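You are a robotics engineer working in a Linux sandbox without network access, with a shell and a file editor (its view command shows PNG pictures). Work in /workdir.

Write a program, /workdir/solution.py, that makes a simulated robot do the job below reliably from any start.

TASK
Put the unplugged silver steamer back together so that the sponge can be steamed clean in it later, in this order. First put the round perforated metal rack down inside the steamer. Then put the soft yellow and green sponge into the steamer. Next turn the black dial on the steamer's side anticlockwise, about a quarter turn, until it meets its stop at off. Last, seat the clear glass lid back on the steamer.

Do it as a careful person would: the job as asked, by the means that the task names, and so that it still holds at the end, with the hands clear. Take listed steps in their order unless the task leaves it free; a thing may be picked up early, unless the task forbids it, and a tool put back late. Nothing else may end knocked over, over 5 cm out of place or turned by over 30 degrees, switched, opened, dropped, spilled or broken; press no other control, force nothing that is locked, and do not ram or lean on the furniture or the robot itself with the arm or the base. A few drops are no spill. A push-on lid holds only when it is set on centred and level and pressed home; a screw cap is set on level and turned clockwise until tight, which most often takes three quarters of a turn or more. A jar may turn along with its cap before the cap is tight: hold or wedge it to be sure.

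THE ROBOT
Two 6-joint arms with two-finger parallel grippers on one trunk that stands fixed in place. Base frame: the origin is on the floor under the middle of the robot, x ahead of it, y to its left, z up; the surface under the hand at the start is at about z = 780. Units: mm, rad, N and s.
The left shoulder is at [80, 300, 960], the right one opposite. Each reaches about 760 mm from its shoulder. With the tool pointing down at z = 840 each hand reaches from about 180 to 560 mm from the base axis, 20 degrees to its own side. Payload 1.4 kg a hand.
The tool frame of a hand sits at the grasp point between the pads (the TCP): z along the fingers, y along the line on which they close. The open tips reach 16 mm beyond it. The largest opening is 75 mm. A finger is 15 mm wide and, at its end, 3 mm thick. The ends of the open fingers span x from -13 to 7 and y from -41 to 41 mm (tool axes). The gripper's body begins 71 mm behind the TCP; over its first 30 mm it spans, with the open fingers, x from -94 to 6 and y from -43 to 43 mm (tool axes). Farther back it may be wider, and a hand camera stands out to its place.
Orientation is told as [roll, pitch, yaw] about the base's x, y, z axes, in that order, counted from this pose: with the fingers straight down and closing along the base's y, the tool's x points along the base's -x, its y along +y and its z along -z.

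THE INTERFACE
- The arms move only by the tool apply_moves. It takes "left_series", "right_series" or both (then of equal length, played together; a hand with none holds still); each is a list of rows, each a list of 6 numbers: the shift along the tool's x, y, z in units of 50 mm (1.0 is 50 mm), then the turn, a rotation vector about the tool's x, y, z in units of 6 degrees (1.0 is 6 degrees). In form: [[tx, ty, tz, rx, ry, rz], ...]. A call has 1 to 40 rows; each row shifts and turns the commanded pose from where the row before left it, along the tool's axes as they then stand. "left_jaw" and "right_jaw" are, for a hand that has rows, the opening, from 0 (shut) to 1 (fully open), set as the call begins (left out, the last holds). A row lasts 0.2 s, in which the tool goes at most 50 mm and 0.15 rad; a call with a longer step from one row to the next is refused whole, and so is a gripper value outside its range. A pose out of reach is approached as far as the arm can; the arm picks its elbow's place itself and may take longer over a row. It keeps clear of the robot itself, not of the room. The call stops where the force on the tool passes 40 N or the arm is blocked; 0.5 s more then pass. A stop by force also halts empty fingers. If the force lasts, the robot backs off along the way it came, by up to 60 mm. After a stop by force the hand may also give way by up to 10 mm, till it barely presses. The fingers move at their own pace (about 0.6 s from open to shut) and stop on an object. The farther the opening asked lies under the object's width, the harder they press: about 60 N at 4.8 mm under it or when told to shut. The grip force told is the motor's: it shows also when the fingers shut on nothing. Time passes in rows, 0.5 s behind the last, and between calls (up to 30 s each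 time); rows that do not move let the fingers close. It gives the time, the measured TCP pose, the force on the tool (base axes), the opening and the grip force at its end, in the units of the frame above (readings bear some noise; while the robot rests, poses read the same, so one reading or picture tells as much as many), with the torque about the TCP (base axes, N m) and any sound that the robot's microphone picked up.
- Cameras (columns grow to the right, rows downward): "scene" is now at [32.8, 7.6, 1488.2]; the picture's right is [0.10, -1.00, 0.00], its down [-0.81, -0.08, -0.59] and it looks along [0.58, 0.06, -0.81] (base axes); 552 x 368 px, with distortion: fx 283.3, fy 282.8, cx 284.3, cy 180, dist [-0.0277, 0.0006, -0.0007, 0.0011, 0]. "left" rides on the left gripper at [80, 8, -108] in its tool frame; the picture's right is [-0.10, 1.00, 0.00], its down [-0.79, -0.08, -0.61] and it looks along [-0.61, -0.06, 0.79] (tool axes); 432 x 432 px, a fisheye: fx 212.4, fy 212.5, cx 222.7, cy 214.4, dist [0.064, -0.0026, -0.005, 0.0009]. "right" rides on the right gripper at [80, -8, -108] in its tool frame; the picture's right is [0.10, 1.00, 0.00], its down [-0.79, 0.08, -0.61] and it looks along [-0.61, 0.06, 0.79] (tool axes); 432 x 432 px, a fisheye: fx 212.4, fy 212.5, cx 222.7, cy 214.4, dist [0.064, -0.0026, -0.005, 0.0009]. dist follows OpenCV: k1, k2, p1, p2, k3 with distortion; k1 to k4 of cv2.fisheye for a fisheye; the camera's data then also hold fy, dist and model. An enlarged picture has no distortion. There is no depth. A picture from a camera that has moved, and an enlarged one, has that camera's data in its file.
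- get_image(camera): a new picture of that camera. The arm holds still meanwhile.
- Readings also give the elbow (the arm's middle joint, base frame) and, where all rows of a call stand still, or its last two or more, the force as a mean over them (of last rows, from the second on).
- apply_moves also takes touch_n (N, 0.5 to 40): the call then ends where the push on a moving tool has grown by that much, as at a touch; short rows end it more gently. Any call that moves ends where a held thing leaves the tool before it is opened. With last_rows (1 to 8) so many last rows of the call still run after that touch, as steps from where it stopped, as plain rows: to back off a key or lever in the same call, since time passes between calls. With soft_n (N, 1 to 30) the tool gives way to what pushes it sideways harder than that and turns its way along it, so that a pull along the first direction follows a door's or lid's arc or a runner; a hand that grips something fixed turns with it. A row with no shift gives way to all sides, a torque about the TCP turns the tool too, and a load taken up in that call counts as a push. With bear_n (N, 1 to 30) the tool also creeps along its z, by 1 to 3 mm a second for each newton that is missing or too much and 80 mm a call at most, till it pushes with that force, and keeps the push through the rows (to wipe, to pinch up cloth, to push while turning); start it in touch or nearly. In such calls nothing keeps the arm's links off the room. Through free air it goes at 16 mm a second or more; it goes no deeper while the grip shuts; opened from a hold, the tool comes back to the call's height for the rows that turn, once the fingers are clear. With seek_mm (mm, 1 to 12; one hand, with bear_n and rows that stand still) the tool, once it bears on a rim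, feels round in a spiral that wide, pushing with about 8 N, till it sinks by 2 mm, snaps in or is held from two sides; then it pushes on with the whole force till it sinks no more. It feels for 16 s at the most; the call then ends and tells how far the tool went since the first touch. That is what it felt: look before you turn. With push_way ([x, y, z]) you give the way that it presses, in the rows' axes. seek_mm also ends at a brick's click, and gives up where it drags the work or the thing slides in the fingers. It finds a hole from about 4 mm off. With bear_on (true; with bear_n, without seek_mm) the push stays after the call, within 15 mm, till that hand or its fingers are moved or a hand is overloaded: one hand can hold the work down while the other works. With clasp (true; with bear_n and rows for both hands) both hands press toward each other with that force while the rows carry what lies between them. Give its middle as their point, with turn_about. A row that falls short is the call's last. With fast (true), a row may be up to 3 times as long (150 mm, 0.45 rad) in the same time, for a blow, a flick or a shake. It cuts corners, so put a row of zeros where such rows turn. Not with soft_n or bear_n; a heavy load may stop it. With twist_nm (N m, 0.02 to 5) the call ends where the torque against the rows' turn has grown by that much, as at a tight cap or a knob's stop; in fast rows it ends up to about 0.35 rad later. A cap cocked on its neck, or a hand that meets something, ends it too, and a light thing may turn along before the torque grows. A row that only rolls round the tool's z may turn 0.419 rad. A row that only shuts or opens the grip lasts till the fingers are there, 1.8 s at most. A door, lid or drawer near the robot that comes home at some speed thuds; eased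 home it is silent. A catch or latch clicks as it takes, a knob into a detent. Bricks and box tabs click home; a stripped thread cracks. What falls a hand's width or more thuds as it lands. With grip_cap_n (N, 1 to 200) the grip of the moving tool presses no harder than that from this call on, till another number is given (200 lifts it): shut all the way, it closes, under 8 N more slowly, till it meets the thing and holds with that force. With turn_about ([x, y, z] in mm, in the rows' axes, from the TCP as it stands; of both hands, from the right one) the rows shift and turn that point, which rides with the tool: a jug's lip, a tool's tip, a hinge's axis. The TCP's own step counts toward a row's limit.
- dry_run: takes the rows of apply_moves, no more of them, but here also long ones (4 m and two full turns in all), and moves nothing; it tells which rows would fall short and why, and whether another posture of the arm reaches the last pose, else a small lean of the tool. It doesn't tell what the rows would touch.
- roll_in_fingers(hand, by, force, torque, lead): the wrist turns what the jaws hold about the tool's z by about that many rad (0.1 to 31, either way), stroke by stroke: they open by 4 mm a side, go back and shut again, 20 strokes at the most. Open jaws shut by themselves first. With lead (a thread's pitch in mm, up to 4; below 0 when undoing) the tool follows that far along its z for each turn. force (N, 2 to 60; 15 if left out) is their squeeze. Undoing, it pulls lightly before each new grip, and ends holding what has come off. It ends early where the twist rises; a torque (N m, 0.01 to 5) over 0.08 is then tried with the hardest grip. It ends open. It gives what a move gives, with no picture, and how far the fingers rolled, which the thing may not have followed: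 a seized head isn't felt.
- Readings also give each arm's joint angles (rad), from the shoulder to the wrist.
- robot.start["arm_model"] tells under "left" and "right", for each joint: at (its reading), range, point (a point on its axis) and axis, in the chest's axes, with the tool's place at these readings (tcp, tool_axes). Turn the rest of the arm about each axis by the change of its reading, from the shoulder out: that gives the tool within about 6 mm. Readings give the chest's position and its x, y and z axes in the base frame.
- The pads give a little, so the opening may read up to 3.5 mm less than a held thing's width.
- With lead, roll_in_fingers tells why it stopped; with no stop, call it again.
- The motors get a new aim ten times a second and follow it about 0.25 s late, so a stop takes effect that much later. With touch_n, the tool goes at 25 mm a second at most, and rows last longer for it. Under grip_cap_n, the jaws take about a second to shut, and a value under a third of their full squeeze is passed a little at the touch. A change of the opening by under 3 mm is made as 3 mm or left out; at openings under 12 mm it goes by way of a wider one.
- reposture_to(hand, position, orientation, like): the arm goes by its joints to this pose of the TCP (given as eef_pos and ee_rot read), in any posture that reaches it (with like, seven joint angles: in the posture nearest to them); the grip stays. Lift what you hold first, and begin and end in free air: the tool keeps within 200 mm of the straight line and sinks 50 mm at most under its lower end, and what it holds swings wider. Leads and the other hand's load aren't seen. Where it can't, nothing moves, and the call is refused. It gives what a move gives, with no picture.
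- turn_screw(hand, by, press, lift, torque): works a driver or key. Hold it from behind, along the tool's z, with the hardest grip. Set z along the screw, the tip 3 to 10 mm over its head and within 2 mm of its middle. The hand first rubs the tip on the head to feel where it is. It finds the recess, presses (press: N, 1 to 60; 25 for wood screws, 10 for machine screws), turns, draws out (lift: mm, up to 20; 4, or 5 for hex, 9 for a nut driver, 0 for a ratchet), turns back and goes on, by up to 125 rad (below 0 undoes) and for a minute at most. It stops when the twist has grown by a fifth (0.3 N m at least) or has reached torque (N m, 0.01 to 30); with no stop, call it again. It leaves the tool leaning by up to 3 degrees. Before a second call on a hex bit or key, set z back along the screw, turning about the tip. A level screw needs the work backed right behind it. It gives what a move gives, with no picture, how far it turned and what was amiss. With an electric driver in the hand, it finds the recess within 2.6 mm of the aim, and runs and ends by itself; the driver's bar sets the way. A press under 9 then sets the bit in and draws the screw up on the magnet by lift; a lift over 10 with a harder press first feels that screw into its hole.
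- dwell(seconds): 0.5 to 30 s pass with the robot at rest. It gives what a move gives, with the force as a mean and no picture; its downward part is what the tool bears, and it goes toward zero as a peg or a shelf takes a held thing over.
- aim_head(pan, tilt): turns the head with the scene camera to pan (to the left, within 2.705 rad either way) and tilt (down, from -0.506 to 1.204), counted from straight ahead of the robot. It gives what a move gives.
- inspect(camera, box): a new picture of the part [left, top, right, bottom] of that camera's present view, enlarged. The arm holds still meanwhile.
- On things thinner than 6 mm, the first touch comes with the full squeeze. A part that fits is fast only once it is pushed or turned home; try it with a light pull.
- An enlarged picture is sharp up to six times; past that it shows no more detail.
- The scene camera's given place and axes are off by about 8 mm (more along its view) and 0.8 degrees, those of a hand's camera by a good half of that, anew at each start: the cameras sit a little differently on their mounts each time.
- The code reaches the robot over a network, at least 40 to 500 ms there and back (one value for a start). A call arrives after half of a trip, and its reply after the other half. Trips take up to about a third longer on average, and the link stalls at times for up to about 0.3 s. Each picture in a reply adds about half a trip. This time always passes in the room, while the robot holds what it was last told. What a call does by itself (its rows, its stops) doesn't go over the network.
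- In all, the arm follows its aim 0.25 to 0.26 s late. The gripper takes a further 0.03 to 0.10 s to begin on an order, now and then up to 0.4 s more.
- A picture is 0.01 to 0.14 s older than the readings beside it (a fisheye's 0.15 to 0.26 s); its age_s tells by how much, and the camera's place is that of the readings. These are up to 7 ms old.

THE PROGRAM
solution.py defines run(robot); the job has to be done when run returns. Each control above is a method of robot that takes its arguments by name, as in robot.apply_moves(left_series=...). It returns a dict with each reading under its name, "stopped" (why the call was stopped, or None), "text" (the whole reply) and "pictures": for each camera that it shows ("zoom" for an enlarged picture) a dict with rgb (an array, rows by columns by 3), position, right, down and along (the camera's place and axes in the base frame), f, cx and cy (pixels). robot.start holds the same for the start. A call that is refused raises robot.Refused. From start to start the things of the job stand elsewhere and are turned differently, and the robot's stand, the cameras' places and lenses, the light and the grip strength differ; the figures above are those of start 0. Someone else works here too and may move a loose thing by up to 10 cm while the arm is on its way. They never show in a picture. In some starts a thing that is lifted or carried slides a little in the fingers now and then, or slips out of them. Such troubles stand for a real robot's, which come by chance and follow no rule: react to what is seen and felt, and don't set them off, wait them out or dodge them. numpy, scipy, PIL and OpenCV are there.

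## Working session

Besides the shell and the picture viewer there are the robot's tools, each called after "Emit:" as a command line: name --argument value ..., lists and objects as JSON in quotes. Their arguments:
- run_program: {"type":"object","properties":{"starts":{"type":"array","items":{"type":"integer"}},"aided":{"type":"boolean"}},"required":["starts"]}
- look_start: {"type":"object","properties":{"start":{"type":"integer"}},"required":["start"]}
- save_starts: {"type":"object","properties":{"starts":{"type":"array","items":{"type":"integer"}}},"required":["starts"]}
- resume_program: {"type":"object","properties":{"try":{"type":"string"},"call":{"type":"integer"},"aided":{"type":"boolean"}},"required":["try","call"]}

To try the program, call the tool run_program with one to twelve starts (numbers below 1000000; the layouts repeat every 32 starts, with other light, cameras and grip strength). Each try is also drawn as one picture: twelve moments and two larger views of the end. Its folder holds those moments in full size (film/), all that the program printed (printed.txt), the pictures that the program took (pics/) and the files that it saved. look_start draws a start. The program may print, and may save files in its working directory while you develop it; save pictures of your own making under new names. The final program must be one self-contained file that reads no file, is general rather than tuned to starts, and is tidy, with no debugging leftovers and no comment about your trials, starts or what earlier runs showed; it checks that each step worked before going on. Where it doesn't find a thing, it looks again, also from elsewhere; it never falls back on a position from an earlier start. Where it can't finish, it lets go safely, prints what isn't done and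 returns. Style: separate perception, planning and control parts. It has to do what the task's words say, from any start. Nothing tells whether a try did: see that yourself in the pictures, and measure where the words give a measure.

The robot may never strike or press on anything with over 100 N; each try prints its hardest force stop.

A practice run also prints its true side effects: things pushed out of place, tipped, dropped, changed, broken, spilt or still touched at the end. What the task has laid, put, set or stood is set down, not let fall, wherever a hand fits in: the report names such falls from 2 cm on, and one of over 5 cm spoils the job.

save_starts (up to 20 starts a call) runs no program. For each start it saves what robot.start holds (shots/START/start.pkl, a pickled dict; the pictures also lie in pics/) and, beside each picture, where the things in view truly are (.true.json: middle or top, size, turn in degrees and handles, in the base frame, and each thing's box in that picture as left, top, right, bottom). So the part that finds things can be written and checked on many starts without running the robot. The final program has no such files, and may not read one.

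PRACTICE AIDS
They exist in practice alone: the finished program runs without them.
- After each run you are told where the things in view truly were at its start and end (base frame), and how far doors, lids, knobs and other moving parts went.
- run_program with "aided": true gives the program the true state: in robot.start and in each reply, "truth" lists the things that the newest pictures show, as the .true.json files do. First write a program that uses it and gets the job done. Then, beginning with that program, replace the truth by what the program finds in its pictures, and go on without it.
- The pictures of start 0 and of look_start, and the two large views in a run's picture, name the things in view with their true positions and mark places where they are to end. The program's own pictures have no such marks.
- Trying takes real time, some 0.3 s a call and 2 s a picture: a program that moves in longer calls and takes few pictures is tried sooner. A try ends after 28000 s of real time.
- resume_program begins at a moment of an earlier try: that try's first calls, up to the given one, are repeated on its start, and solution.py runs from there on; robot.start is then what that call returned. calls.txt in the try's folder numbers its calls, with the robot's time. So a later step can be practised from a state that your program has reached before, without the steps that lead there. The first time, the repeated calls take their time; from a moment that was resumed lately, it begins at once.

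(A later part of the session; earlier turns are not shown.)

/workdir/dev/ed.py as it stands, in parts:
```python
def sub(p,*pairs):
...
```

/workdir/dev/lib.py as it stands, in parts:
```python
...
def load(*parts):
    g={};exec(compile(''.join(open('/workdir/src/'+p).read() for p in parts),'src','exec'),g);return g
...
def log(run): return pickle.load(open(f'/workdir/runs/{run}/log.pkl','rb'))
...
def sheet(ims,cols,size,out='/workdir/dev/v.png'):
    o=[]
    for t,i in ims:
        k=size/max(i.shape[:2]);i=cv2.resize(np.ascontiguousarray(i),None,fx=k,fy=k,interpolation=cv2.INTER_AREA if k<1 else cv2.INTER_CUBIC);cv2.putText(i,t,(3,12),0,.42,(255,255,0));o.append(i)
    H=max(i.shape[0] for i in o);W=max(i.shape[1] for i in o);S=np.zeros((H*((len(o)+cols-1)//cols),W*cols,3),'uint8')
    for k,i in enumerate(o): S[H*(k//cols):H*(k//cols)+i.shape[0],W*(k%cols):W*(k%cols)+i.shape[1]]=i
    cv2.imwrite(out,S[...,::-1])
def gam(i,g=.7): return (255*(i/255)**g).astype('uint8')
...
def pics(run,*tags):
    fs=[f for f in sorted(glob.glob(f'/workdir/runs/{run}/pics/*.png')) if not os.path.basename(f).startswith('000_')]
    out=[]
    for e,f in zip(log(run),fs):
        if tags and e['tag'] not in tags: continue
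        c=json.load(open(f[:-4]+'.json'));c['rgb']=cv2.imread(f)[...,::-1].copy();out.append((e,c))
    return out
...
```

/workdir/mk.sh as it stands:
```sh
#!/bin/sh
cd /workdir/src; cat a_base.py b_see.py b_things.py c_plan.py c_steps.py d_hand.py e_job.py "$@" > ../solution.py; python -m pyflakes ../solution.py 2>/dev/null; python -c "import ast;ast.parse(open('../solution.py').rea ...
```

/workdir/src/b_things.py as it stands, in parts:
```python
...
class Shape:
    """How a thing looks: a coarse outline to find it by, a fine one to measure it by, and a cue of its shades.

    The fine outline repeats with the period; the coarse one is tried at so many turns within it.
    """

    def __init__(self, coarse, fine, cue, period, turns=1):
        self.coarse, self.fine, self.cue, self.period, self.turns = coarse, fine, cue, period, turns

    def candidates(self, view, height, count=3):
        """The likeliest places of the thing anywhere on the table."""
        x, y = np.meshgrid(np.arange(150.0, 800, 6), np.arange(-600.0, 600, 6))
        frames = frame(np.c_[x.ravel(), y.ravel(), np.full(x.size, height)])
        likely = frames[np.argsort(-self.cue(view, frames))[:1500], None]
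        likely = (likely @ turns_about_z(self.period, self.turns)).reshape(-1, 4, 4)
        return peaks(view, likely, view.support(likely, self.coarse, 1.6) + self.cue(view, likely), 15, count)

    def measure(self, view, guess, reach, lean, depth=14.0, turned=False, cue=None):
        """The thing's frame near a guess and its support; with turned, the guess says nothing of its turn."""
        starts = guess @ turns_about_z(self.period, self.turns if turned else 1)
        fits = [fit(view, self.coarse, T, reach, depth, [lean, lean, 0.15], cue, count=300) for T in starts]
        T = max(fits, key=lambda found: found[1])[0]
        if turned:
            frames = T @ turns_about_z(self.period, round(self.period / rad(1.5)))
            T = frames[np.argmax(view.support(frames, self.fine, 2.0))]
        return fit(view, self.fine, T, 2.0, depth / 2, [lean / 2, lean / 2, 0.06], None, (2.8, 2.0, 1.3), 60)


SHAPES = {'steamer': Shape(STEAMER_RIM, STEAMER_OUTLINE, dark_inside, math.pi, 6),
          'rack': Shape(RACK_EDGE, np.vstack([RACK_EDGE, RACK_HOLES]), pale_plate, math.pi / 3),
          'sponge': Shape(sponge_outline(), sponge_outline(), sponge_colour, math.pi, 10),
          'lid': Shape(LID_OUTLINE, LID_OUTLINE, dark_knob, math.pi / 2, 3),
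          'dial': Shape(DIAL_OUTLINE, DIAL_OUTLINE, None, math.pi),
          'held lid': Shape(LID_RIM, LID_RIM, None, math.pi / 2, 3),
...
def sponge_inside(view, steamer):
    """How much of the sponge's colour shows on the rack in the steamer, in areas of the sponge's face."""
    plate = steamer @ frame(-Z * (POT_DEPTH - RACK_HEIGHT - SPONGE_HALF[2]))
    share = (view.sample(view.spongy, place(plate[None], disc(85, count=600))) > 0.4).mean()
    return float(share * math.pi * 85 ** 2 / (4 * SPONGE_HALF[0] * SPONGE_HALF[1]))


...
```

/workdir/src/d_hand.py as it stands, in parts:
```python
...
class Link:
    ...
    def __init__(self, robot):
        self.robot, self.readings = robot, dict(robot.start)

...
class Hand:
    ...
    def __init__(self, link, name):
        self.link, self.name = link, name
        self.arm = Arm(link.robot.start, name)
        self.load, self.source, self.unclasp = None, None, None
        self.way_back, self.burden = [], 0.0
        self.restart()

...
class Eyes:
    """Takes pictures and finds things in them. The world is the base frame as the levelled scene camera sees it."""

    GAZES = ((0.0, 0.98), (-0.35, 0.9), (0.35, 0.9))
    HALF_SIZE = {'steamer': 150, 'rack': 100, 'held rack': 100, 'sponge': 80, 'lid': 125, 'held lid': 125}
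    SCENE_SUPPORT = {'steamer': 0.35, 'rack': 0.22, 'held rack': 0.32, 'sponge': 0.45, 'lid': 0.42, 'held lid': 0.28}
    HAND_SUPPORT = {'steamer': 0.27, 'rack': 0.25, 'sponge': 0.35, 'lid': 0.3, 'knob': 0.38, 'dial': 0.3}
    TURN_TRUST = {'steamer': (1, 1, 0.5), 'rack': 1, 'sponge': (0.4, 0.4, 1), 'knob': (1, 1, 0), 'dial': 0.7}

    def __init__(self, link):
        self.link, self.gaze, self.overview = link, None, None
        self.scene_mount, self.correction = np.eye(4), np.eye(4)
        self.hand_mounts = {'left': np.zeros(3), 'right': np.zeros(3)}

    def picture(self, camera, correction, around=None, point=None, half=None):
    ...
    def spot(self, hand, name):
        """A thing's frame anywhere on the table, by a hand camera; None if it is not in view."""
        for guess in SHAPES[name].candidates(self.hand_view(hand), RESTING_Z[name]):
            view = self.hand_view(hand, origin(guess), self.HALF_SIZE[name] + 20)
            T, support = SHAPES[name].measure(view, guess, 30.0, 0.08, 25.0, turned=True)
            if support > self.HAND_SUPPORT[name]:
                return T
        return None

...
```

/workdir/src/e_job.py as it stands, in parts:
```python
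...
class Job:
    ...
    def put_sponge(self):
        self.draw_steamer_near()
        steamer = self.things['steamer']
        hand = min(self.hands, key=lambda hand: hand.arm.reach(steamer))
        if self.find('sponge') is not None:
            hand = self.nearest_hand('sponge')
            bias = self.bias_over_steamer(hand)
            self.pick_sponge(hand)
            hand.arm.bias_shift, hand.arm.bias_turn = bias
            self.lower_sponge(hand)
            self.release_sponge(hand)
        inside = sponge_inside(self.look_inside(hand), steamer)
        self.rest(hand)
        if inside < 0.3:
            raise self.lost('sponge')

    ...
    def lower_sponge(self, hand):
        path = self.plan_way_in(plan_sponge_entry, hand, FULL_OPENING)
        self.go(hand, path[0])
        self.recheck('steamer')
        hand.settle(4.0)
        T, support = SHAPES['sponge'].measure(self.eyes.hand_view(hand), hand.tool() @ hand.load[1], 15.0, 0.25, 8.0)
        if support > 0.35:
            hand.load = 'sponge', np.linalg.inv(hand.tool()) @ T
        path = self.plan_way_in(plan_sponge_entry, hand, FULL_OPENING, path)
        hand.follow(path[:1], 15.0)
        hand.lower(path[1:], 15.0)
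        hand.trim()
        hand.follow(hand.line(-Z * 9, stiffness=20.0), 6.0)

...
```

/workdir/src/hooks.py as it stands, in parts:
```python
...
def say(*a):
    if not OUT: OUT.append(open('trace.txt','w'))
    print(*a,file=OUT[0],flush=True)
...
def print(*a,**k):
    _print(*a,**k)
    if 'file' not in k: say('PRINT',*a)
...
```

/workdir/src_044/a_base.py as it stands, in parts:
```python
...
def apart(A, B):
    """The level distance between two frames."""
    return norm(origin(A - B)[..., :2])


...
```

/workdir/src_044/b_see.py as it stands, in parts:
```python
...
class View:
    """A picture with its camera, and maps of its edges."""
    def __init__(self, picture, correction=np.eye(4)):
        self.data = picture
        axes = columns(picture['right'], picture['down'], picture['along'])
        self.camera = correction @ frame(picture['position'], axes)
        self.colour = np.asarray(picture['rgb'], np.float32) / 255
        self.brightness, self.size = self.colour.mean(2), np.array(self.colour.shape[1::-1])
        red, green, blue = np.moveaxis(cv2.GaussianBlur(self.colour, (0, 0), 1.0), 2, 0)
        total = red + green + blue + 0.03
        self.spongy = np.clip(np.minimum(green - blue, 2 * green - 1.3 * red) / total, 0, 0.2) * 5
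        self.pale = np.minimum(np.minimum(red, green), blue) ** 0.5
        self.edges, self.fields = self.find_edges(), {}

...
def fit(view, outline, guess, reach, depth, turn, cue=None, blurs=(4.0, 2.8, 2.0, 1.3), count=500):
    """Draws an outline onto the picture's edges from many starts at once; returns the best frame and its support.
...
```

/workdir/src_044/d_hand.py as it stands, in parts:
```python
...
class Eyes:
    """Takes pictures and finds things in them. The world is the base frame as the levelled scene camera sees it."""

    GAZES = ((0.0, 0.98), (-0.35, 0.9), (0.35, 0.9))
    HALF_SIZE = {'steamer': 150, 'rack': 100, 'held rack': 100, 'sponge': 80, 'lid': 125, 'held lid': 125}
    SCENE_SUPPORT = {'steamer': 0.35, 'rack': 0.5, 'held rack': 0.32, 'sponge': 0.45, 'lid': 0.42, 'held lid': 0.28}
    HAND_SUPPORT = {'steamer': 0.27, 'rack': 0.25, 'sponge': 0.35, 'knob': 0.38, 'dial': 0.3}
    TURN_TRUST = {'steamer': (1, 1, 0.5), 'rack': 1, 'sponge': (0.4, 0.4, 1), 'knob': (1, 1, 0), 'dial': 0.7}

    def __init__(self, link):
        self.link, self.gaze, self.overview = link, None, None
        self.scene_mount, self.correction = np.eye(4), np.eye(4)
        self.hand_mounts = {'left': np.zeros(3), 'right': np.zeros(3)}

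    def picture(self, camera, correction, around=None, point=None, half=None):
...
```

```bash
cd /workdir/dev; cat > e1.py <<'E'
from ed import sub
sub('d_hand.py',("'sponge': 0.35, 'lid': 0.3, 'knob': 0.38,","'sponge': 0.35, 'knob': 0.38,"),
("""            if support > self.HAND_SUPPORT[name]:
                return T
""","""            if support > 0.35:
                return T
"""))
sub('b_things.py',
("""    The fine outline repeats with the period; the coarse one is tried at so many turns within it.
""","""    The fine outline repeats with the period; the coarse one is tried at so many turns within it.
    An outline as plain as a box's also fits other things, so it may need a least cue to count.
"""),
("""    def __init__(self, coarse, fine, cue, period, turns=1):
        self.coarse, self.fine, self.cue, self.period, self.turns = coarse, fine, cue, period, turns
""","""    def __init__(self, coarse, fine, cue, period, turns=1, least_cue=None):
        self.coarse, self.fine, self.period, self.turns = coarse, fine, period, turns
        self.cue, self.least_cue = cue, least_cue
"""),
("""        return fit(view, self.fine, T, 2.0, depth / 2, [lean / 2, lean / 2, 0.06], None, (2.8, 2.0, 1.3), 60)
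""","""        T, support = fit(view, self.fine, T, 2.0, depth / 2, [lean / 2, lean / 2, 0.06], None, (2.8, 2.0, 1.3), 60)
        return T, support if self.least_cue is None or self.cue(view, T[None])[0] > self.least_cue else 0.0
"""),
("sponge_colour, math.pi, 10),","sponge_colour, math.pi, 10, least_cue=0.13),"))
E
python e1.py; cd ..; cat > src/x10.py <<'E'
_find=Eyes.find;HIDE=set()
def find(self,name):
    T=_find(self,name)
    return None if name in HIDE else T
Eyes.find=find
_attempt=attempt
def attempt(step,*a,**k):
    JOB[0]=step.__self__;say('=====',step.__name__)
    r=_attempt(step,*a,**k);HIDE.update(('rack','sponge','lid'));return r
E
./mk.sh hooks.py x10.py
```

```text
(no output)
```

Emit:
run_program --starts '[125,121]' --aided true

```text
start 125: the program ran to its end; ended at 657 s after 265 calls; force stops 0; side effects: none; picture: runs/048_start125/film.png
truly, at the start (base frame, mm): steaming rack middle [689.0, -141.0, 810.0], turned 169.0 degrees; food steamer middle [653.0, 100.0, 900.0], turned -90.0 degrees; sponge middle [484.0, -241.0, 796.0]; food steamer heat dial middle [538.0, 100.0, 832.0], turned to 120.0 degrees (shut 210.0, open 0.0); food steamer lid middle [424.0, 396.0, 811.0], turned -60.0 degrees; net mat middle [797.0, -442.0, 782.0], its own corners [[948.0, -580.0, 783.0], [951.0, -307.0, 781.0], [662.0, -289.0, 781.0], [643.0, -577.0, 782.0]], 100% lying open
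truly, at the end (base frame, mm): food steamer middle [651.0, 94.0, 900.0], turned -88.0 degrees; sponge middle [484.0, -241.0, 796.0]; food steamer heat dial middle [536.0, 90.0, 832.0], turned to 210.0 degrees (shut 210.0, open 0.0); food steamer lid middle [650.0, 94.0, 1045.0], turned -114.0 degrees
truly, parts that move: food steamer heat dial turns from 210 (shut) to 0 (open) degrees: 120 at the start, 116.7 to 210 on the way, 210 at the end
put_rack: the rack is not to be seen
put_lid: the lid is not to be seen

start 121: the program ran to its end; ended at 810 s after 380 calls; force stops 0; side effects: none; picture: runs/048_start121/film.png
truly, at the start (base frame, mm): steaming rack middle [527.0, -284.0, 810.0], turned 59.0 degrees; food steamer middle [503.0, 0.0, 900.0], turned -90.0 degrees; sponge middle [304.0, -359.0, 796.0]; food steamer heat dial middle [388.0, 0.0, 832.0], turned to 120.0 degrees (shut 210.0, open 0.0); food steamer lid middle [260.0, 238.0, 811.0], turned 84.0 degrees; net mat middle [647.0, -542.0, 782.0], its own corners [[798.0, -680.0, 783.0], [801.0, -407.0, 781.0], [512.0, -389.0, 781.0], [493.0, -677.0, 782.0]], 100% lying open; raw flower cracker middle [778.0, 220.0, 786.0]; raw flower cracker middle [759.0, 128.0, 786.0]; food steamer cord middle [715.0, 27.0, 793.0]; net mat middle [713.0, -600.0, 784.0], its own corners [[866.0, -735.0, 783.0], [848.0, -448.0, 782.0], [574.0, -452.0, 782.0], [566.0, -738.0, 785.0]], 100% lying open; net mat middle [723.0, -630.0, 782.0], its own corners [[865.0, -776.0, 782.0], [856.0, -474.0, 782.0], [594.0, -471.0, 781.0], [590.0, -785.0, 782.0]], 100% lying open
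truly, at the end (base frame, mm): steaming rack middle [505.0, -1.0, 865.0], turned 171.0 degrees; food steamer middle [503.0, 0.0, 900.0], turned -90.0 degrees; sponge middle [495.0, -13.0, 911.0]; food steamer heat dial middle [388.0, 0.0, 832.0], turned to 210.0 degrees (shut 210.0, open 0.0); food steamer lid middle [260.0, 238.0, 811.0], turned 84.0 degrees
truly, parts that move: food steamer heat dial turns from 210 (shut) to 0 (open) degrees: 120 at the start, 118 to 210 on the way, 210 at the end
put_rack: the rack is not to be seen
put_sponge: the sponge is not to be seen
put_lid: the lid is not to be seen
put_lid: the lid is not to be seen
put_lid: the lid is not to be seen
put_lid: the lid is not to be seen
put_lid: the lid is not to be seen
put_lid: the lid is not to be seen
put_lid: the lid is not to be seen
put_lid: the lid is not to be seen
put_lid: the lid is not to be seen
Not done: seat the lid.
```

```bash
cd /workdir; sh dev/tr.sh 048 125 put_sponge | grep sponge_inside;  sh dev/tr.sh 048 121 put_sponge | grep sponge_inside; sh dev/tr.sh 048 121 put_lid | grep 'fit lid spot' | head -6; grep -h sponge_inside runs/0[34]*/trace.txt | awk '{print $2}' | sort -n | awk '{a[NR]=$1} END{print a[1],a[2],a[3],a[4],a[5],a[6],a[int(NR/2)],a[NR],NR}'; cd dev; cat > q1.py <<'E'
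from lib import *
g=load('a_base.py','b_see.py','b_things.py')
ims=[]
for run in('048_start125','048_start121'):
  for e,c in pics(run,'look_inside<put_sponge<attempt'):
    if e['control']=='inspect':
        v=g['View'](c);ims+=[(run,gam(c['rgb'])),('',(np.dstack([v.spongy]*3)*255).astype('uint8'))]
k=0
for e,c in pics('048_start121'):
    if e['tag'].startswith('spot') and e['control']=='get_image':
        k+=1
        if k in(5,): ims.append(('lid',gam(c['rgb'])))
sheet(ims,4,300)
E
python q1.py
```

```text
 sponge_inside 1.11
 sponge_inside 0.00
 sponge_inside 1.49
 195 fit lid spot<look_round_steamer 0.10 [421.1 -25.6 810.6] yaw 25 tilt 4.3 high -9 off [13. 4. 31.] [-2. -4. 25.]
 197 fit lid spot<look_round_steamer 0.13 [269.5 -203. 785.3] yaw 56 tilt 6.9 high 70 off [-19. 7. 5.] [6. -4. 27.]
 199 fit lid spot<look_round_steamer 0.12 [371.3 -354.2 796.6] yaw 26 tilt 8.6 high 4 off [11. 18. 17.] [1. -9. -4.]
 205 fit lid spot<look_round_steamer 0.09 [371.1 30.6 772. ] yaw 5 tilt 1.0 high -164 off [-1. 13. -8.] [-0. 1. 5.]
 207 fit lid spot<look_round_steamer 0.15 [804.6 260.2 770.6] yaw -58 tilt 2.4 high -56 off [19. -16. -9.] [-2. -2. -28.]
 209 fit lid spot<look_round_steamer 0.11 [398.5 -108.2 763.9] yaw 24 tilt 6.7 high -86 off [-16. -0. -16.] [-7. -1. -6.]
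0.00 1.11 1.23 1.28 1.28 1.33 2.24 2.70 69
```

View /workdir/dev/v.png

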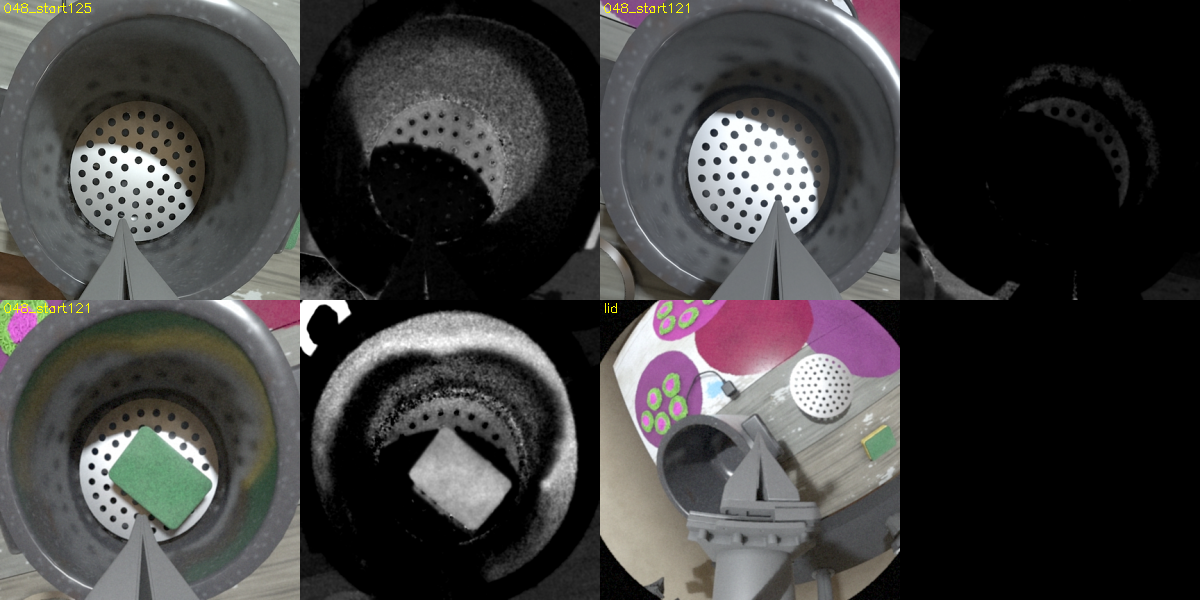

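```bash
cd /workdir/dev; cat > e1.py <<'E'
from ed import sub
sub('b_see.py',("np.minimum(green - blue, 2 * green - 1.3 * red)","np.minimum(green - blue, 2 * green - red - blue)"))
E
python e1.py; cat > q8.py <<'E'
from lib import *
import collections
g=load('a_base.py','b_see.py','b_things.py');globals().update(g)
S=collections.defaultdict(list)
for r in sorted(glob.glob('/workdir/runs/0[34]*_start*/log.pkl')):
    run=r.split('/')[-2]
    if run[:3] in('045','047'): continue
    try: L=log(run)
    except Exception: continue
    fs=[f for f in sorted(glob.glob(f'/workdir/runs/{run}/pics/*.png')) if not os.path.basename(f).startswith('000_')]
    tr={}
    for e,f in zip(L,fs):
        tr.update(e['truth'])
        if not(e['tag'].startswith('look_inside') and e['control']=='inspect'): continue
        c=json.load(open(f[:-4]+'.json'));c['rgb']=cv2.imread(f)[...,::-1].copy()
        v=View(c);v.camera=e['camera']
        S[tr['sponge']['centre'][2]>850].append((round(sponge_inside(v,e['things']['steamer']),2),run,e['n']))
for k,v in S.items(): v.sort(reverse=not k);print('sponge in',k,len(v),v[len(v)//2][0],v[:5])
# finding the sponge in the first survey
bad=0;n=0
for r in sorted(glob.glob('/workdir/runs/0[34]*_start*/log.pkl')):
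    run=r.split('/')[-2]
    if run<'034' or run[:3] in('045','047'): continue
    P=[(e,c) for e,c in pics(run) if e['n']<13]
    e,c=[p for p in P if p[0]['control']=='get_image'][-1];T=[p for p in P if 'fits' in p[0] and p[0]['fits'][0][0]=='sponge']
    if not T: continue
    v=View(c);v.camera=T[0][0]['camera']@np.linalg.inv(View(T[0][1]).camera)@v.camera
    C=SHAPES['sponge'].candidates(v,796.);n+=1
    if apart(C[0],T[0][0]['fits'][0][2])>15: print(run,[apart(x,T[0][0]['fits'][0][2]).round() for x in C])
print(n)
E
(python q8.py > q4a.txt & python q7.py > q4b.txt; wait); cat q4a.txt q4b.txt
```

```text
sponge in False 205 0.0 [(0.15, '044_start94', 81), (0.14, '044_start94', 93), (0.13, '044_start97', 65), (0.13, '037_start94', 86), (0.07, '048_start125', 159)]
sponge in True 67 1.29 [(1.13, '031_start66', 146), (1.16, '035_start80', 150), (1.16, '037_start68', 131), (1.16, '040_start105', 136), (1.18, '031_start46', 126)]
72
('measure<find<find', 25.0) 127 0.28 [(0.25, 0.69, '044_start108', 102), (0.25, 0.7, '044_start108', 12), (0.25, 0.71, '038_start83', 12), (0.25, 0.72, '036_start83', 12)]
('sight<pick_sponge<put_sponge', 40.0) 53 0.38 [(0.29, 0.68, '034_start70', 72), (0.3, 0.65, '044_start108', 107), (0.31, 0.63, '035_start76', 105), (0.32, 0.7, '048_start121', 133)]
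('sight<pick_sponge<put_sponge', 15.0) 53 0.37 [(0.29, 0.68, '034_start70', 74), (0.3, 0.56, '044_start108', 109), (0.3, 0.69, '035_start76', 108), (0.3, 0.69, '037_start92', 80)]
('lower_sponge<put_sponge<attempt', 15.0) 53 0.33 [(0.26, 0.38, '034_start71', 88), (0.26, 0.53, '044_start91', 139), (0.27, 0.42, '044_start112', 196), (0.27, 0.48, '044_start110', 113)]
('spot<look_round_steamer<find', 30.0) 4 0.11 [(0.04, 0.0, '048_start121', 119), (0.04, 0.0, '048_start121', 121), (0.11, 0.0, '048_start121', 117), (0.27, 0.85, '048_start121', 127)]
```

```bash
cd /workdir; sed -i 's/least_cue=0.13/least_cue=0.17/' src/b_things.py; sed -i 's/if inside < 0.3:/if inside < 0.5:/' src/e_job.py; ./mk.sh hooks.py x3.py; cp -r src src_049
```

```text
(no output)
```

Emit:
run_program --starts '[107,115,116,117,118,119,120,122,123,124,125,126]' --aided true

```text
start 107: the program ran to its end; ended at 549 s after 245 calls; force stops 0; side effects: none; picture: runs/049_start107/film.png
truly, at the start (base frame, mm): steaming rack middle [672.0, -274.0, 810.0], turned 171.0 degrees; food steamer middle [581.0, -26.0, 900.0], turned -87.0 degrees; sponge middle [364.0, -299.0, 796.0]; food steamer heat dial middle [466.0, -33.0, 832.0], turned to 120.0 degrees (shut 210.0, open 0.0); food steamer lid middle [525.0, 295.0, 811.0], turned 21.0 degrees
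truly, at the end (base frame, mm): food steamer middle [593.0, -31.0, 900.0], turned -86.0 degrees; food steamer heat dial middle [478.0, -39.0, 832.0], turned to 209.6 degrees (shut 210.0, open 0.0); food steamer lid middle [592.0, -31.0, 1045.0], turned -39.0 degrees
truly, parts that move: food steamer heat dial turns from 210 (shut) to 0 (open) degrees: 120 at the start, 119.4 to 210 on the way, 209.6 at the end
put_lid: a move fell short: stopped in row 7 (left hand): the held thing left the tool; the commanded pose is now the measured one

start 115: the program ran to its end; ended at 620 s after 279 calls; force stops 0; side effects: none; picture: runs/049_start115/film.png
truly, at the start (base frame, mm): steaming rack middle [645.0, -337.0, 810.0], turned 6.0 degrees; food steamer middle [589.0, -69.0, 900.0], turned -75.0 degrees; sponge middle [474.0, -373.0, 796.0]; food steamer heat dial middle [477.0, -98.0, 832.0], turned to 120.0 degrees (shut 210.0, open 0.0); food steamer lid middle [398.0, 248.0, 811.0], turned -142.0 degrees
truly, at the end (base frame, mm): food steamer middle [589.0, -76.0, 900.0], turned -78.0 degrees; food steamer heat dial middle [476.0, -100.0, 832.0], turned to 210.0 degrees (shut 210.0, open 0.0); food steamer lid middle [587.0, -76.0, 1045.0], turned 159.0 degrees
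truly, parts that move: food steamer heat dial turns from 210 (shut) to 0 (open) degrees: 120 at the start, 120 to 210 on the way, 210 at the end
put_rack: a move fell short: stopped in row 4 (left hand): the arm was blocked; the commanded pose is now the measured one

start 116: the program ran to its end; ended at 527 s after 233 calls; force stops 0; side effects: none; picture: runs/049_start116/film.png
truly, at the start (base frame, mm): steaming rack middle [633.0, -245.0, 810.0], turned -178.0 degrees; food steamer middle [591.0, 44.0, 900.0], turned -91.0 degrees; sponge middle [483.0, -219.0, 796.0]; food steamer heat dial middle [476.0, 47.0, 832.0], turned to 120.0 degrees (shut 210.0, open 0.0); food steamer lid middle [424.0, 334.0, 811.0], turned 74.0 degrees; net mat middle [747.0, -492.0, 782.0], its own corners [[898.0, -630.0, 783.0], [901.0, -357.0, 781.0], [612.0, -339.0, 781.0], [593.0, -627.0, 782.0]], 100% lying open
truly, at the end (base frame, mm): food steamer middle [597.0, 50.0, 900.0], turned -92.0 degrees; food steamer heat dial middle [482.0, 54.0, 832.0], turned to 210.0 degrees (shut 210.0, open 0.0); food steamer lid middle [595.0, 50.0, 1045.0], turned 9.0 degrees
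truly, parts that move: food steamer heat dial turns from 210 (shut) to 0 (open) degrees: 120 at the start, 119.6 to 210 on the way, 210 at the end

start 117: the program ran to its end; ended at 568 s after 250 calls; force stops 0; side effects: none; picture: runs/049_start117/film.png
truly, at the start (base frame, mm): steaming rack middle [611.0, -284.0, 810.0], turned 34.0 degrees; food steamer middle [603.0, 0.0, 900.0], turned -90.0 degrees; sponge middle [355.0, -220.0, 796.0]; food steamer heat dial middle [488.0, 0.0, 832.0], turned to 120.0 degrees (shut 210.0, open 0.0); food steamer lid middle [355.0, 227.0, 811.0], turned 95.0 degrees; net mat middle [747.0, -542.0, 782.0], its own corners [[898.0, -680.0, 783.0], [901.0, -407.0, 781.0], [612.0, -389.0, 781.0], [593.0, -677.0, 782.0]], 100% lying open
truly, at the end (base frame, mm): food steamer middle [605.0, -7.0, 900.0], turned -90.0 degrees; food steamer heat dial middle [490.0, -6.0, 832.0], turned to 210.0 degrees (shut 210.0, open 0.0); food steamer lid middle [605.0, -7.0, 1045.0], turned 157.0 degrees
truly, parts that move: food steamer heat dial turns from 210 (shut) to 0 (open) degrees: 120 at the start, 119.4 to 210 on the way, 210 at the end

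start 118: the program ran to its end; ended at 449 s after 208 calls; force stops 0; side effects: none; picture: runs/049_start118/film.png
truly, at the start (base frame, mm): steaming rack middle [604.0, -294.0, 810.0], turned -98.0 degrees; food steamer middle [549.0, -9.0, 900.0], turned -15.0 degrees; sponge middle [336.0, -316.0, 796.0]; food steamer heat dial middle [520.0, -121.0, 832.0], turned to 120.0 degrees (shut 210.0, open 0.0); food steamer lid middle [442.0, 296.0, 811.0], turned 120.0 degrees; food steamer cord middle [737.0, 61.0, 792.0]; net mat middle [747.0, -542.0, 782.0], its own corners [[898.0, -680.0, 783.0], [901.0, -407.0, 781.0], [612.0, -389.0, 781.0], [593.0, -677.0, 782.0]], 100% lying open
truly, at the end (base frame, mm): food steamer middle [534.0, -12.0, 900.0], turned -16.0 degrees; food steamer heat dial middle [502.0, -122.0, 832.0], turned to 209.8 degrees (shut 210.0, open 0.0); food steamer lid middle [534.0, -12.0, 1045.0], turned 48.0 degrees
truly, parts that move: food steamer heat dial turns from 210 (shut) to 0 (open) degrees: 120 at the start, 120 to 210 on the way, 209.8 at the end
put_rack: a move fell short: stopped in row 5 (left hand): the held thing left the tool; the commanded pose is now the measured one
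put_lid: a move fell short: stopped in row 6 (left hand): the held thing left the tool; the commanded pose is now the measured one

start 119: the program ran to its end; ended at 712 s after 278 calls; force stops 0; side effects: none; picture: runs/049_start119/film.png
truly, at the start (base frame, mm): steaming rack middle [616.0, -226.0, 810.0], turned 169.0 degrees; food steamer middle [626.0, 26.0, 900.0], turned -91.0 degrees; sponge middle [374.0, -233.0, 796.0]; food steamer heat dial middle [511.0, 28.0, 832.0], turned to 120.0 degrees (shut 210.0, open 0.0); food steamer lid middle [416.0, 350.0, 811.0], turned -2.0 degrees; net mat middle [747.0, -492.0, 782.0], its own corners [[898.0, -630.0, 783.0], [901.0, -357.0, 781.0], [612.0, -339.0, 781.0], [593.0, -627.0, 782.0]], 100% lying open
truly, at the end (base frame, mm): food steamer middle [620.0, 20.0, 900.0], turned -91.0 degrees; food steamer heat dial middle [505.0, 21.0, 832.0], turned to 210.0 degrees (shut 210.0, open 0.0); food steamer lid middle [620.0, 19.0, 1045.0], turned -65.0 degrees
truly, parts that move: food steamer heat dial turns from 210 (shut) to 0 (open) degrees: 120 at the start, 117.9 to 210 on the way, 210 at the end
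put_lid: a move fell short: stopped in row 11 (left hand): the arm was blocked; the commanded pose is now the measured one

start 120: the program ran to its end; ended at 499 s after 232 calls; force stops 0; side effects: none; picture: runs/049_start120/film.png
truly, at the start (base frame, mm): steaming rack middle [615.0, -326.0, 810.0], turned -14.0 degrees; food steamer middle [567.0, -51.0, 900.0], turned -87.0 degrees; sponge middle [410.0, -355.0, 796.0]; food steamer heat dial middle [452.0, -58.0, 832.0], turned to 120.0 degrees (shut 210.0, open 0.0); food steamer lid middle [546.0, 261.0, 811.0], turned -90.0 degrees
truly, at the end (base frame, mm): food steamer middle [573.0, -59.0, 900.0], turned -86.0 degrees; food steamer heat dial middle [458.0, -67.0, 832.0], turned to 209.9 degrees (shut 210.0, open 0.0); food steamer lid middle [572.0, -58.0, 1045.0], turned -141.0 degrees
truly, parts that move: food steamer heat dial turns from 210 (shut) to 0 (open) degrees: 120 at the start, 119.7 to 210 on the way, 209.9 at the end

start 122: the program ran to its end; ended at 389 s after 164 calls; force stops 0; side effects: none; picture: runs/049_start122/film.png
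truly, at the start (base frame, mm): steaming rack middle [640.0, -270.0, 810.0], turned 90.0 degrees; food steamer middle [486.0, -21.0, 900.0], turned -29.0 degrees; sponge middle [492.0, -278.0, 796.0]; food steamer heat dial middle [431.0, -122.0, 832.0], turned to 120.0 degrees (shut 210.0, open 0.0); food steamer lid middle [372.0, 294.0, 811.0], turned 148.0 degrees; food steamer cord middle [717.0, 47.0, 791.0]; net mat middle [747.0, -542.0, 782.0], its own corners [[898.0, -680.0, 783.0], [901.0, -407.0, 781.0], [612.0, -389.0, 781.0], [593.0, -677.0, 782.0]], 100% lying open; food steamer plug middle [771.0, -80.0, 801.0], turned 90.0 degrees
truly, at the end (base frame, mm): food steamer middle [486.0, -21.0, 900.0], turned -29.0 degrees; food steamer heat dial middle [431.0, -122.0, 832.0], turned to 210.0 degrees (shut 210.0, open 0.0); food steamer lid middle [485.0, -22.0, 1045.0], turned 101.0 degrees
truly, parts that move: food steamer heat dial turns from 210 (shut) to 0 (open) degrees: 120 at the start, 120 to 210 on the way, 210 at the end

start 123: the program ran to its end; ended at 669 s after 277 calls; force stops 0; side effects: none; picture: runs/049_start123/film.png
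truly, at the start (base frame, mm): steaming rack middle [572.0, -214.0, 810.0], turned 21.0 degrees; food steamer middle [553.0, 50.0, 900.0], turned -90.0 degrees; sponge middle [354.0, -217.0, 796.0]; food steamer heat dial middle [438.0, 50.0, 832.0], turned to 120.0 degrees (shut 210.0, open 0.0); food steamer lid middle [479.0, 351.0, 811.0], turned -7.0 degrees; net mat middle [697.0, -492.0, 782.0], its own corners [[848.0, -630.0, 783.0], [851.0, -357.0, 781.0], [562.0, -339.0, 781.0], [543.0, -627.0, 782.0]], 100% lying open; food steamer plug middle [721.0, -30.0, 801.0], turned 89.0 degrees; raw flower cracker middle [828.0, 270.0, 786.0]; food steamer cord middle [765.0, 77.0, 793.0]; raw flower cracker middle [809.0, 178.0, 786.0]
truly, at the end (base frame, mm): food steamer middle [558.0, 56.0, 900.0], turned -91.0 degrees; food steamer heat dial middle [443.0, 58.0, 832.0], turned to 210.0 degrees (shut 210.0, open 0.0); food steamer lid middle [556.0, 56.0, 1045.0], turned -77.0 degrees
truly, parts that move: food steamer heat dial turns from 210 (shut) to 0 (open) degrees: 120 at the start, 119.1 to 210 on the way, 210 at the end
put_lid: a move fell short: stopped in row 7 (left hand): the held thing left the tool; the commanded pose is now the measured one
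put_lid: a move fell short: stopped in row 8 (left hand): the held thing left the tool; the commanded pose is now the measured one

start 124: the program ran to its end; ended at 415 s after 168 calls; force stops 0; side effects: none; picture: runs/049_start124/film.png
truly, at the start (base frame, mm): steaming rack middle [574.0, -294.0, 810.0], turned 91.0 degrees; food steamer middle [500.0, -27.0, 900.0], turned -83.0 degrees; sponge middle [280.0, -190.0, 796.0]; food steamer heat dial middle [385.0, -41.0, 832.0], turned to 120.0 degrees (shut 210.0, open 0.0); food steamer lid middle [546.0, 304.0, 811.0], turned 8.0 degrees; net mat middle [697.0, -542.0, 782.0], its own corners [[848.0, -680.0, 783.0], [851.0, -407.0, 781.0], [562.0, -389.0, 781.0], [543.0, -677.0, 782.0]], 100% lying open; raw flower cracker middle [828.0, 220.0, 786.0]
truly, at the end (base frame, mm): food steamer middle [498.0, -27.0, 900.0], turned -85.0 degrees; food steamer heat dial middle [383.0, -37.0, 832.0], turned to 209.7 degrees (shut 210.0, open 0.0); food steamer lid middle [497.0, -26.0, 1045.0], turned -51.0 degrees
truly, parts that move: food steamer heat dial turns from 210 (shut) to 0 (open) degrees: 120 at the start, 119.7 to 210 on the way, 209.7 at the end

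start 125: the program ran to its end; ended at 635 s after 257 calls; force stops 0; side effects: none; picture: runs/049_start125/film.png
truly, at the start (base frame, mm): steaming rack middle [689.0, -141.0, 810.0], turned 169.0 degrees; food steamer middle [653.0, 100.0, 900.0], turned -90.0 degrees; sponge middle [484.0, -241.0, 796.0]; food steamer heat dial middle [538.0, 100.0, 832.0], turned to 120.0 degrees (shut 210.0, open 0.0); food steamer lid middle [424.0, 396.0, 811.0], turned -60.0 degrees; net mat middle [797.0, -442.0, 782.0], its own corners [[948.0, -580.0, 783.0], [951.0, -307.0, 781.0], [662.0, -289.0, 781.0], [643.0, -577.0, 782.0]], 100% lying open
truly, at the end (base frame, mm): food steamer middle [648.0, 95.0, 900.0], turned -87.0 degrees; food steamer heat dial middle [533.0, 90.0, 832.0], turned to 209.6 degrees (shut 210.0, open 0.0); food steamer lid middle [648.0, 95.0, 1045.0], turned -130.0 degrees
truly, parts that move: food steamer heat dial turns from 210 (shut) to 0 (open) degrees: 120 at the start, 120 to 210 on the way, 209.6 at the end

start 126: the program ran to its end; ended at 545 s after 229 calls; force stops 0; side effects: none; picture: runs/049_start126/film.png
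truly, at the start (base frame, mm): steaming rack middle [694.0, -281.0, 810.0], turned 11.0 degrees; food steamer middle [653.0, 0.0, 900.0], turned -90.0 degrees; sponge middle [481.0, -225.0, 796.0]; food steamer heat dial middle [538.0, 0.0, 832.0], turned to 120.0 degrees (shut 210.0, open 0.0); food steamer lid middle [427.0, 286.0, 811.0], turned -173.0 degrees
truly, at the end (base frame, mm): food steamer middle [646.0, 1.0, 900.0], turned -89.0 degrees; food steamer heat dial middle [531.0, 0.0, 832.0], turned to 210.0 degrees (shut 210.0, open 0.0); food steamer lid middle [645.0, 2.0, 1045.0], turned 141.0 degrees
truly, parts that move: food steamer heat dial turns from 210 (shut) to 0 (open) degrees: 120 at the start, 116.9 to 210 on the way, 210 at the end
```

```bash
cd /workdir; ls; cat mk.sh; wc -l src/*; cd dev; python sm.py 049 | head -60
```

```text
dev
mk.sh
pics
runs
shots
solution.py
src
src_015
src_017
src_024
src_029
src_030
src_033
src_036
src_038
src_044
src_049
start0
#!/bin/sh
cd /workdir/src; cat a_base.py b_see.py b_things.py c_plan.py c_steps.py d_hand.py e_job.py "$@" > ../solution.py; python -m pyflakes ../solution.py 2>/dev/null; python -c "import ast;ast.parse(open('../solution.py').read())"
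   148 src/a_base.py
   158 src/b_see.py
   180 src/b_things.py
   244 src/c_plan.py
   215 src/c_steps.py
   311 src/d_hand.py
   638 src/e_job.py
    90 src/hooks.py
    32 src/x1.py
     9 src/x10.py
    16 src/x2.py
     4 src/x3.py
    12 src/x4.py
    10 src/x5.py
    21 src/x6.py
     7 src/x7.py
    21 src/x8.py
    13 src/x9.py
  2129 total
107 pot [581 -26] moved 13 rack [2, -3, 865] t0.0 .74/45(45) .92/2(0) sponge [-11, -12, 911] t dial 209.6 lid [-1, 0, 1045] t0.0
        !! 208 stopped in row 7 (left hand): the held thing left the tool; the commanded pose is now the measured one
       put_lid: a move fell short: stopped in row 7 (left hand): the held thing left the to
115 pot [589 -69] moved 7 rack [2, -3, 865] t0.0 .64/56(56) .80/46(46) .88/44(46) .93/2(0) sponge [-18, -12, 911] t dial 210.0 lid [-2, 0, 1045] t0.0
        !! 34 stopped in row 4 (left hand): the arm was blocked; the commanded pose is now the measured one [('stoppe
       put_rack: a move fell short: stopped in row 4 (left hand): the arm was blocked; the 
116 pot [591  44] moved 8 rack [3, -2, 866] t2.0 .63/46(45) .93/4(3) sponge [-23, -3, 911] t dial 210.0 lid [-2, 0, 1045] t0.0
117 pot [603   0] moved 7 rack [2, -1, 865] t0.0 .63/55(54) .62/46(46) .92/2(0) sponge [-12, 0, 911] t dial 210.0 lid [0, 0, 1045] t0.0
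118 pot [549  -9] moved 15 rack [0, -2, 865] t0.0 .83/45(45) .80/44(45) .91/0(0) sponge [-11, -17, 911] t dial 209.8 lid [0, 0, 1045] t0.0
        !! 32 stopped in row 5 (left hand): the held thing left the tool; the commanded pose is now the measured one 
       put_rack: a move fell short: stopped in row 5 (left hand): the held thing left the t
        !! 173 stopped in row 6 (left hand): the held thing left the tool; the commanded pose is now the measured one
       put_lid: a move fell short: stopped in row 6 (left hand): the held thing left the to
119 pot [626  26] moved 8 rack [3, -1, 865] t0.0 .83/46(45) .82/44(45) .89/0(0) sponge [-10, -14, 911] t dial 210.0 lid [0, -1, 1045] t0.0
        !! 222 stopped in row 4 (left hand): the arm was blocked; the commanded pose is now the measured one [('stopp
        !! 226 stopped in row 5 (left hand): the arm was blocked; the commanded pose is now the measured one [('stopp
        !! 227 stopped in row 12 (left hand): the arm was blocked; the commanded pose is now the measured one [('stop
        !! 229 stopped in row 14 (left hand): the arm was blocked; the commanded pose is now the measured one [('stop
        !! 230 stopped in row 11 (left hand): the arm was blocked; the commanded pose is now the measured one [('stop
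       put_lid: a move fell short: stopped in row 11 (left hand): the arm was blocked; the 
        !! 259 stopped in row 12 (left hand): the arm was blocked; the commanded pose is now the measured one [('stop
        !! 263 stopped in row 6 (left hand): the arm was blocked; the commanded pose is now the measured one [('stopp
120 pot [567 -51] moved 10 rack [2, -1, 865] t0.0 .73/46(45) .93/2(0) sponge [-10, -13, 911] t dial 209.9 lid [-1, 1, 1045] t0.0
122 pot [486 -21] moved 0 rack [1, -2, 865] t0.0 .67/43(45) .92/3(0) sponge [-15, -15, 911] t dial 210.0 lid [-1, -1, 1045] t0.0
123 pot [553  50] moved 8 rack [2, -1, 865] t0.0 .63/57(57) .83/45(46) .92/2(0) sponge [-22, -3, 911] t dial 210.0 lid [-2, 0, 1045] t0.0
        !! 221 stopped in row 7 (left hand): the held thing left the tool; the commanded pose is now the measured one
       put_lid: a move fell short: stopped in row 7 (left hand): the held thing left the to
        !! 238 stopped in row 8 (left hand): the held thing left the tool; the commanded pose is now the measured one
       put_lid: a move fell short: stopped in row 8 (left hand): the held thing left the to
124 pot [500 -27] moved 2 rack [1, -2, 865] t0.0 .74/47(45) .51/44(45) .86/2(0) sponge [-20, 1, 911] t dial 209.7 lid [-1, 1, 1045] t0.0
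125 pot [653 100] moved 7 rack [2, 1, 865] t0.0 .70/57(56) .82/45(45) .74/44(45) .92/2(0) sponge [-18, -10, 911] t dial 209.6 lid [0, 0, 1045] t0.0
126 pot [653   0] moved 7 rack [2, -2, 865] t0.0 .79/46(46) .78/45(46) .93/2(0) sponge [-20, -3, 911] t dial 210.0 lid [-1, 1, 1045] t0.0
```

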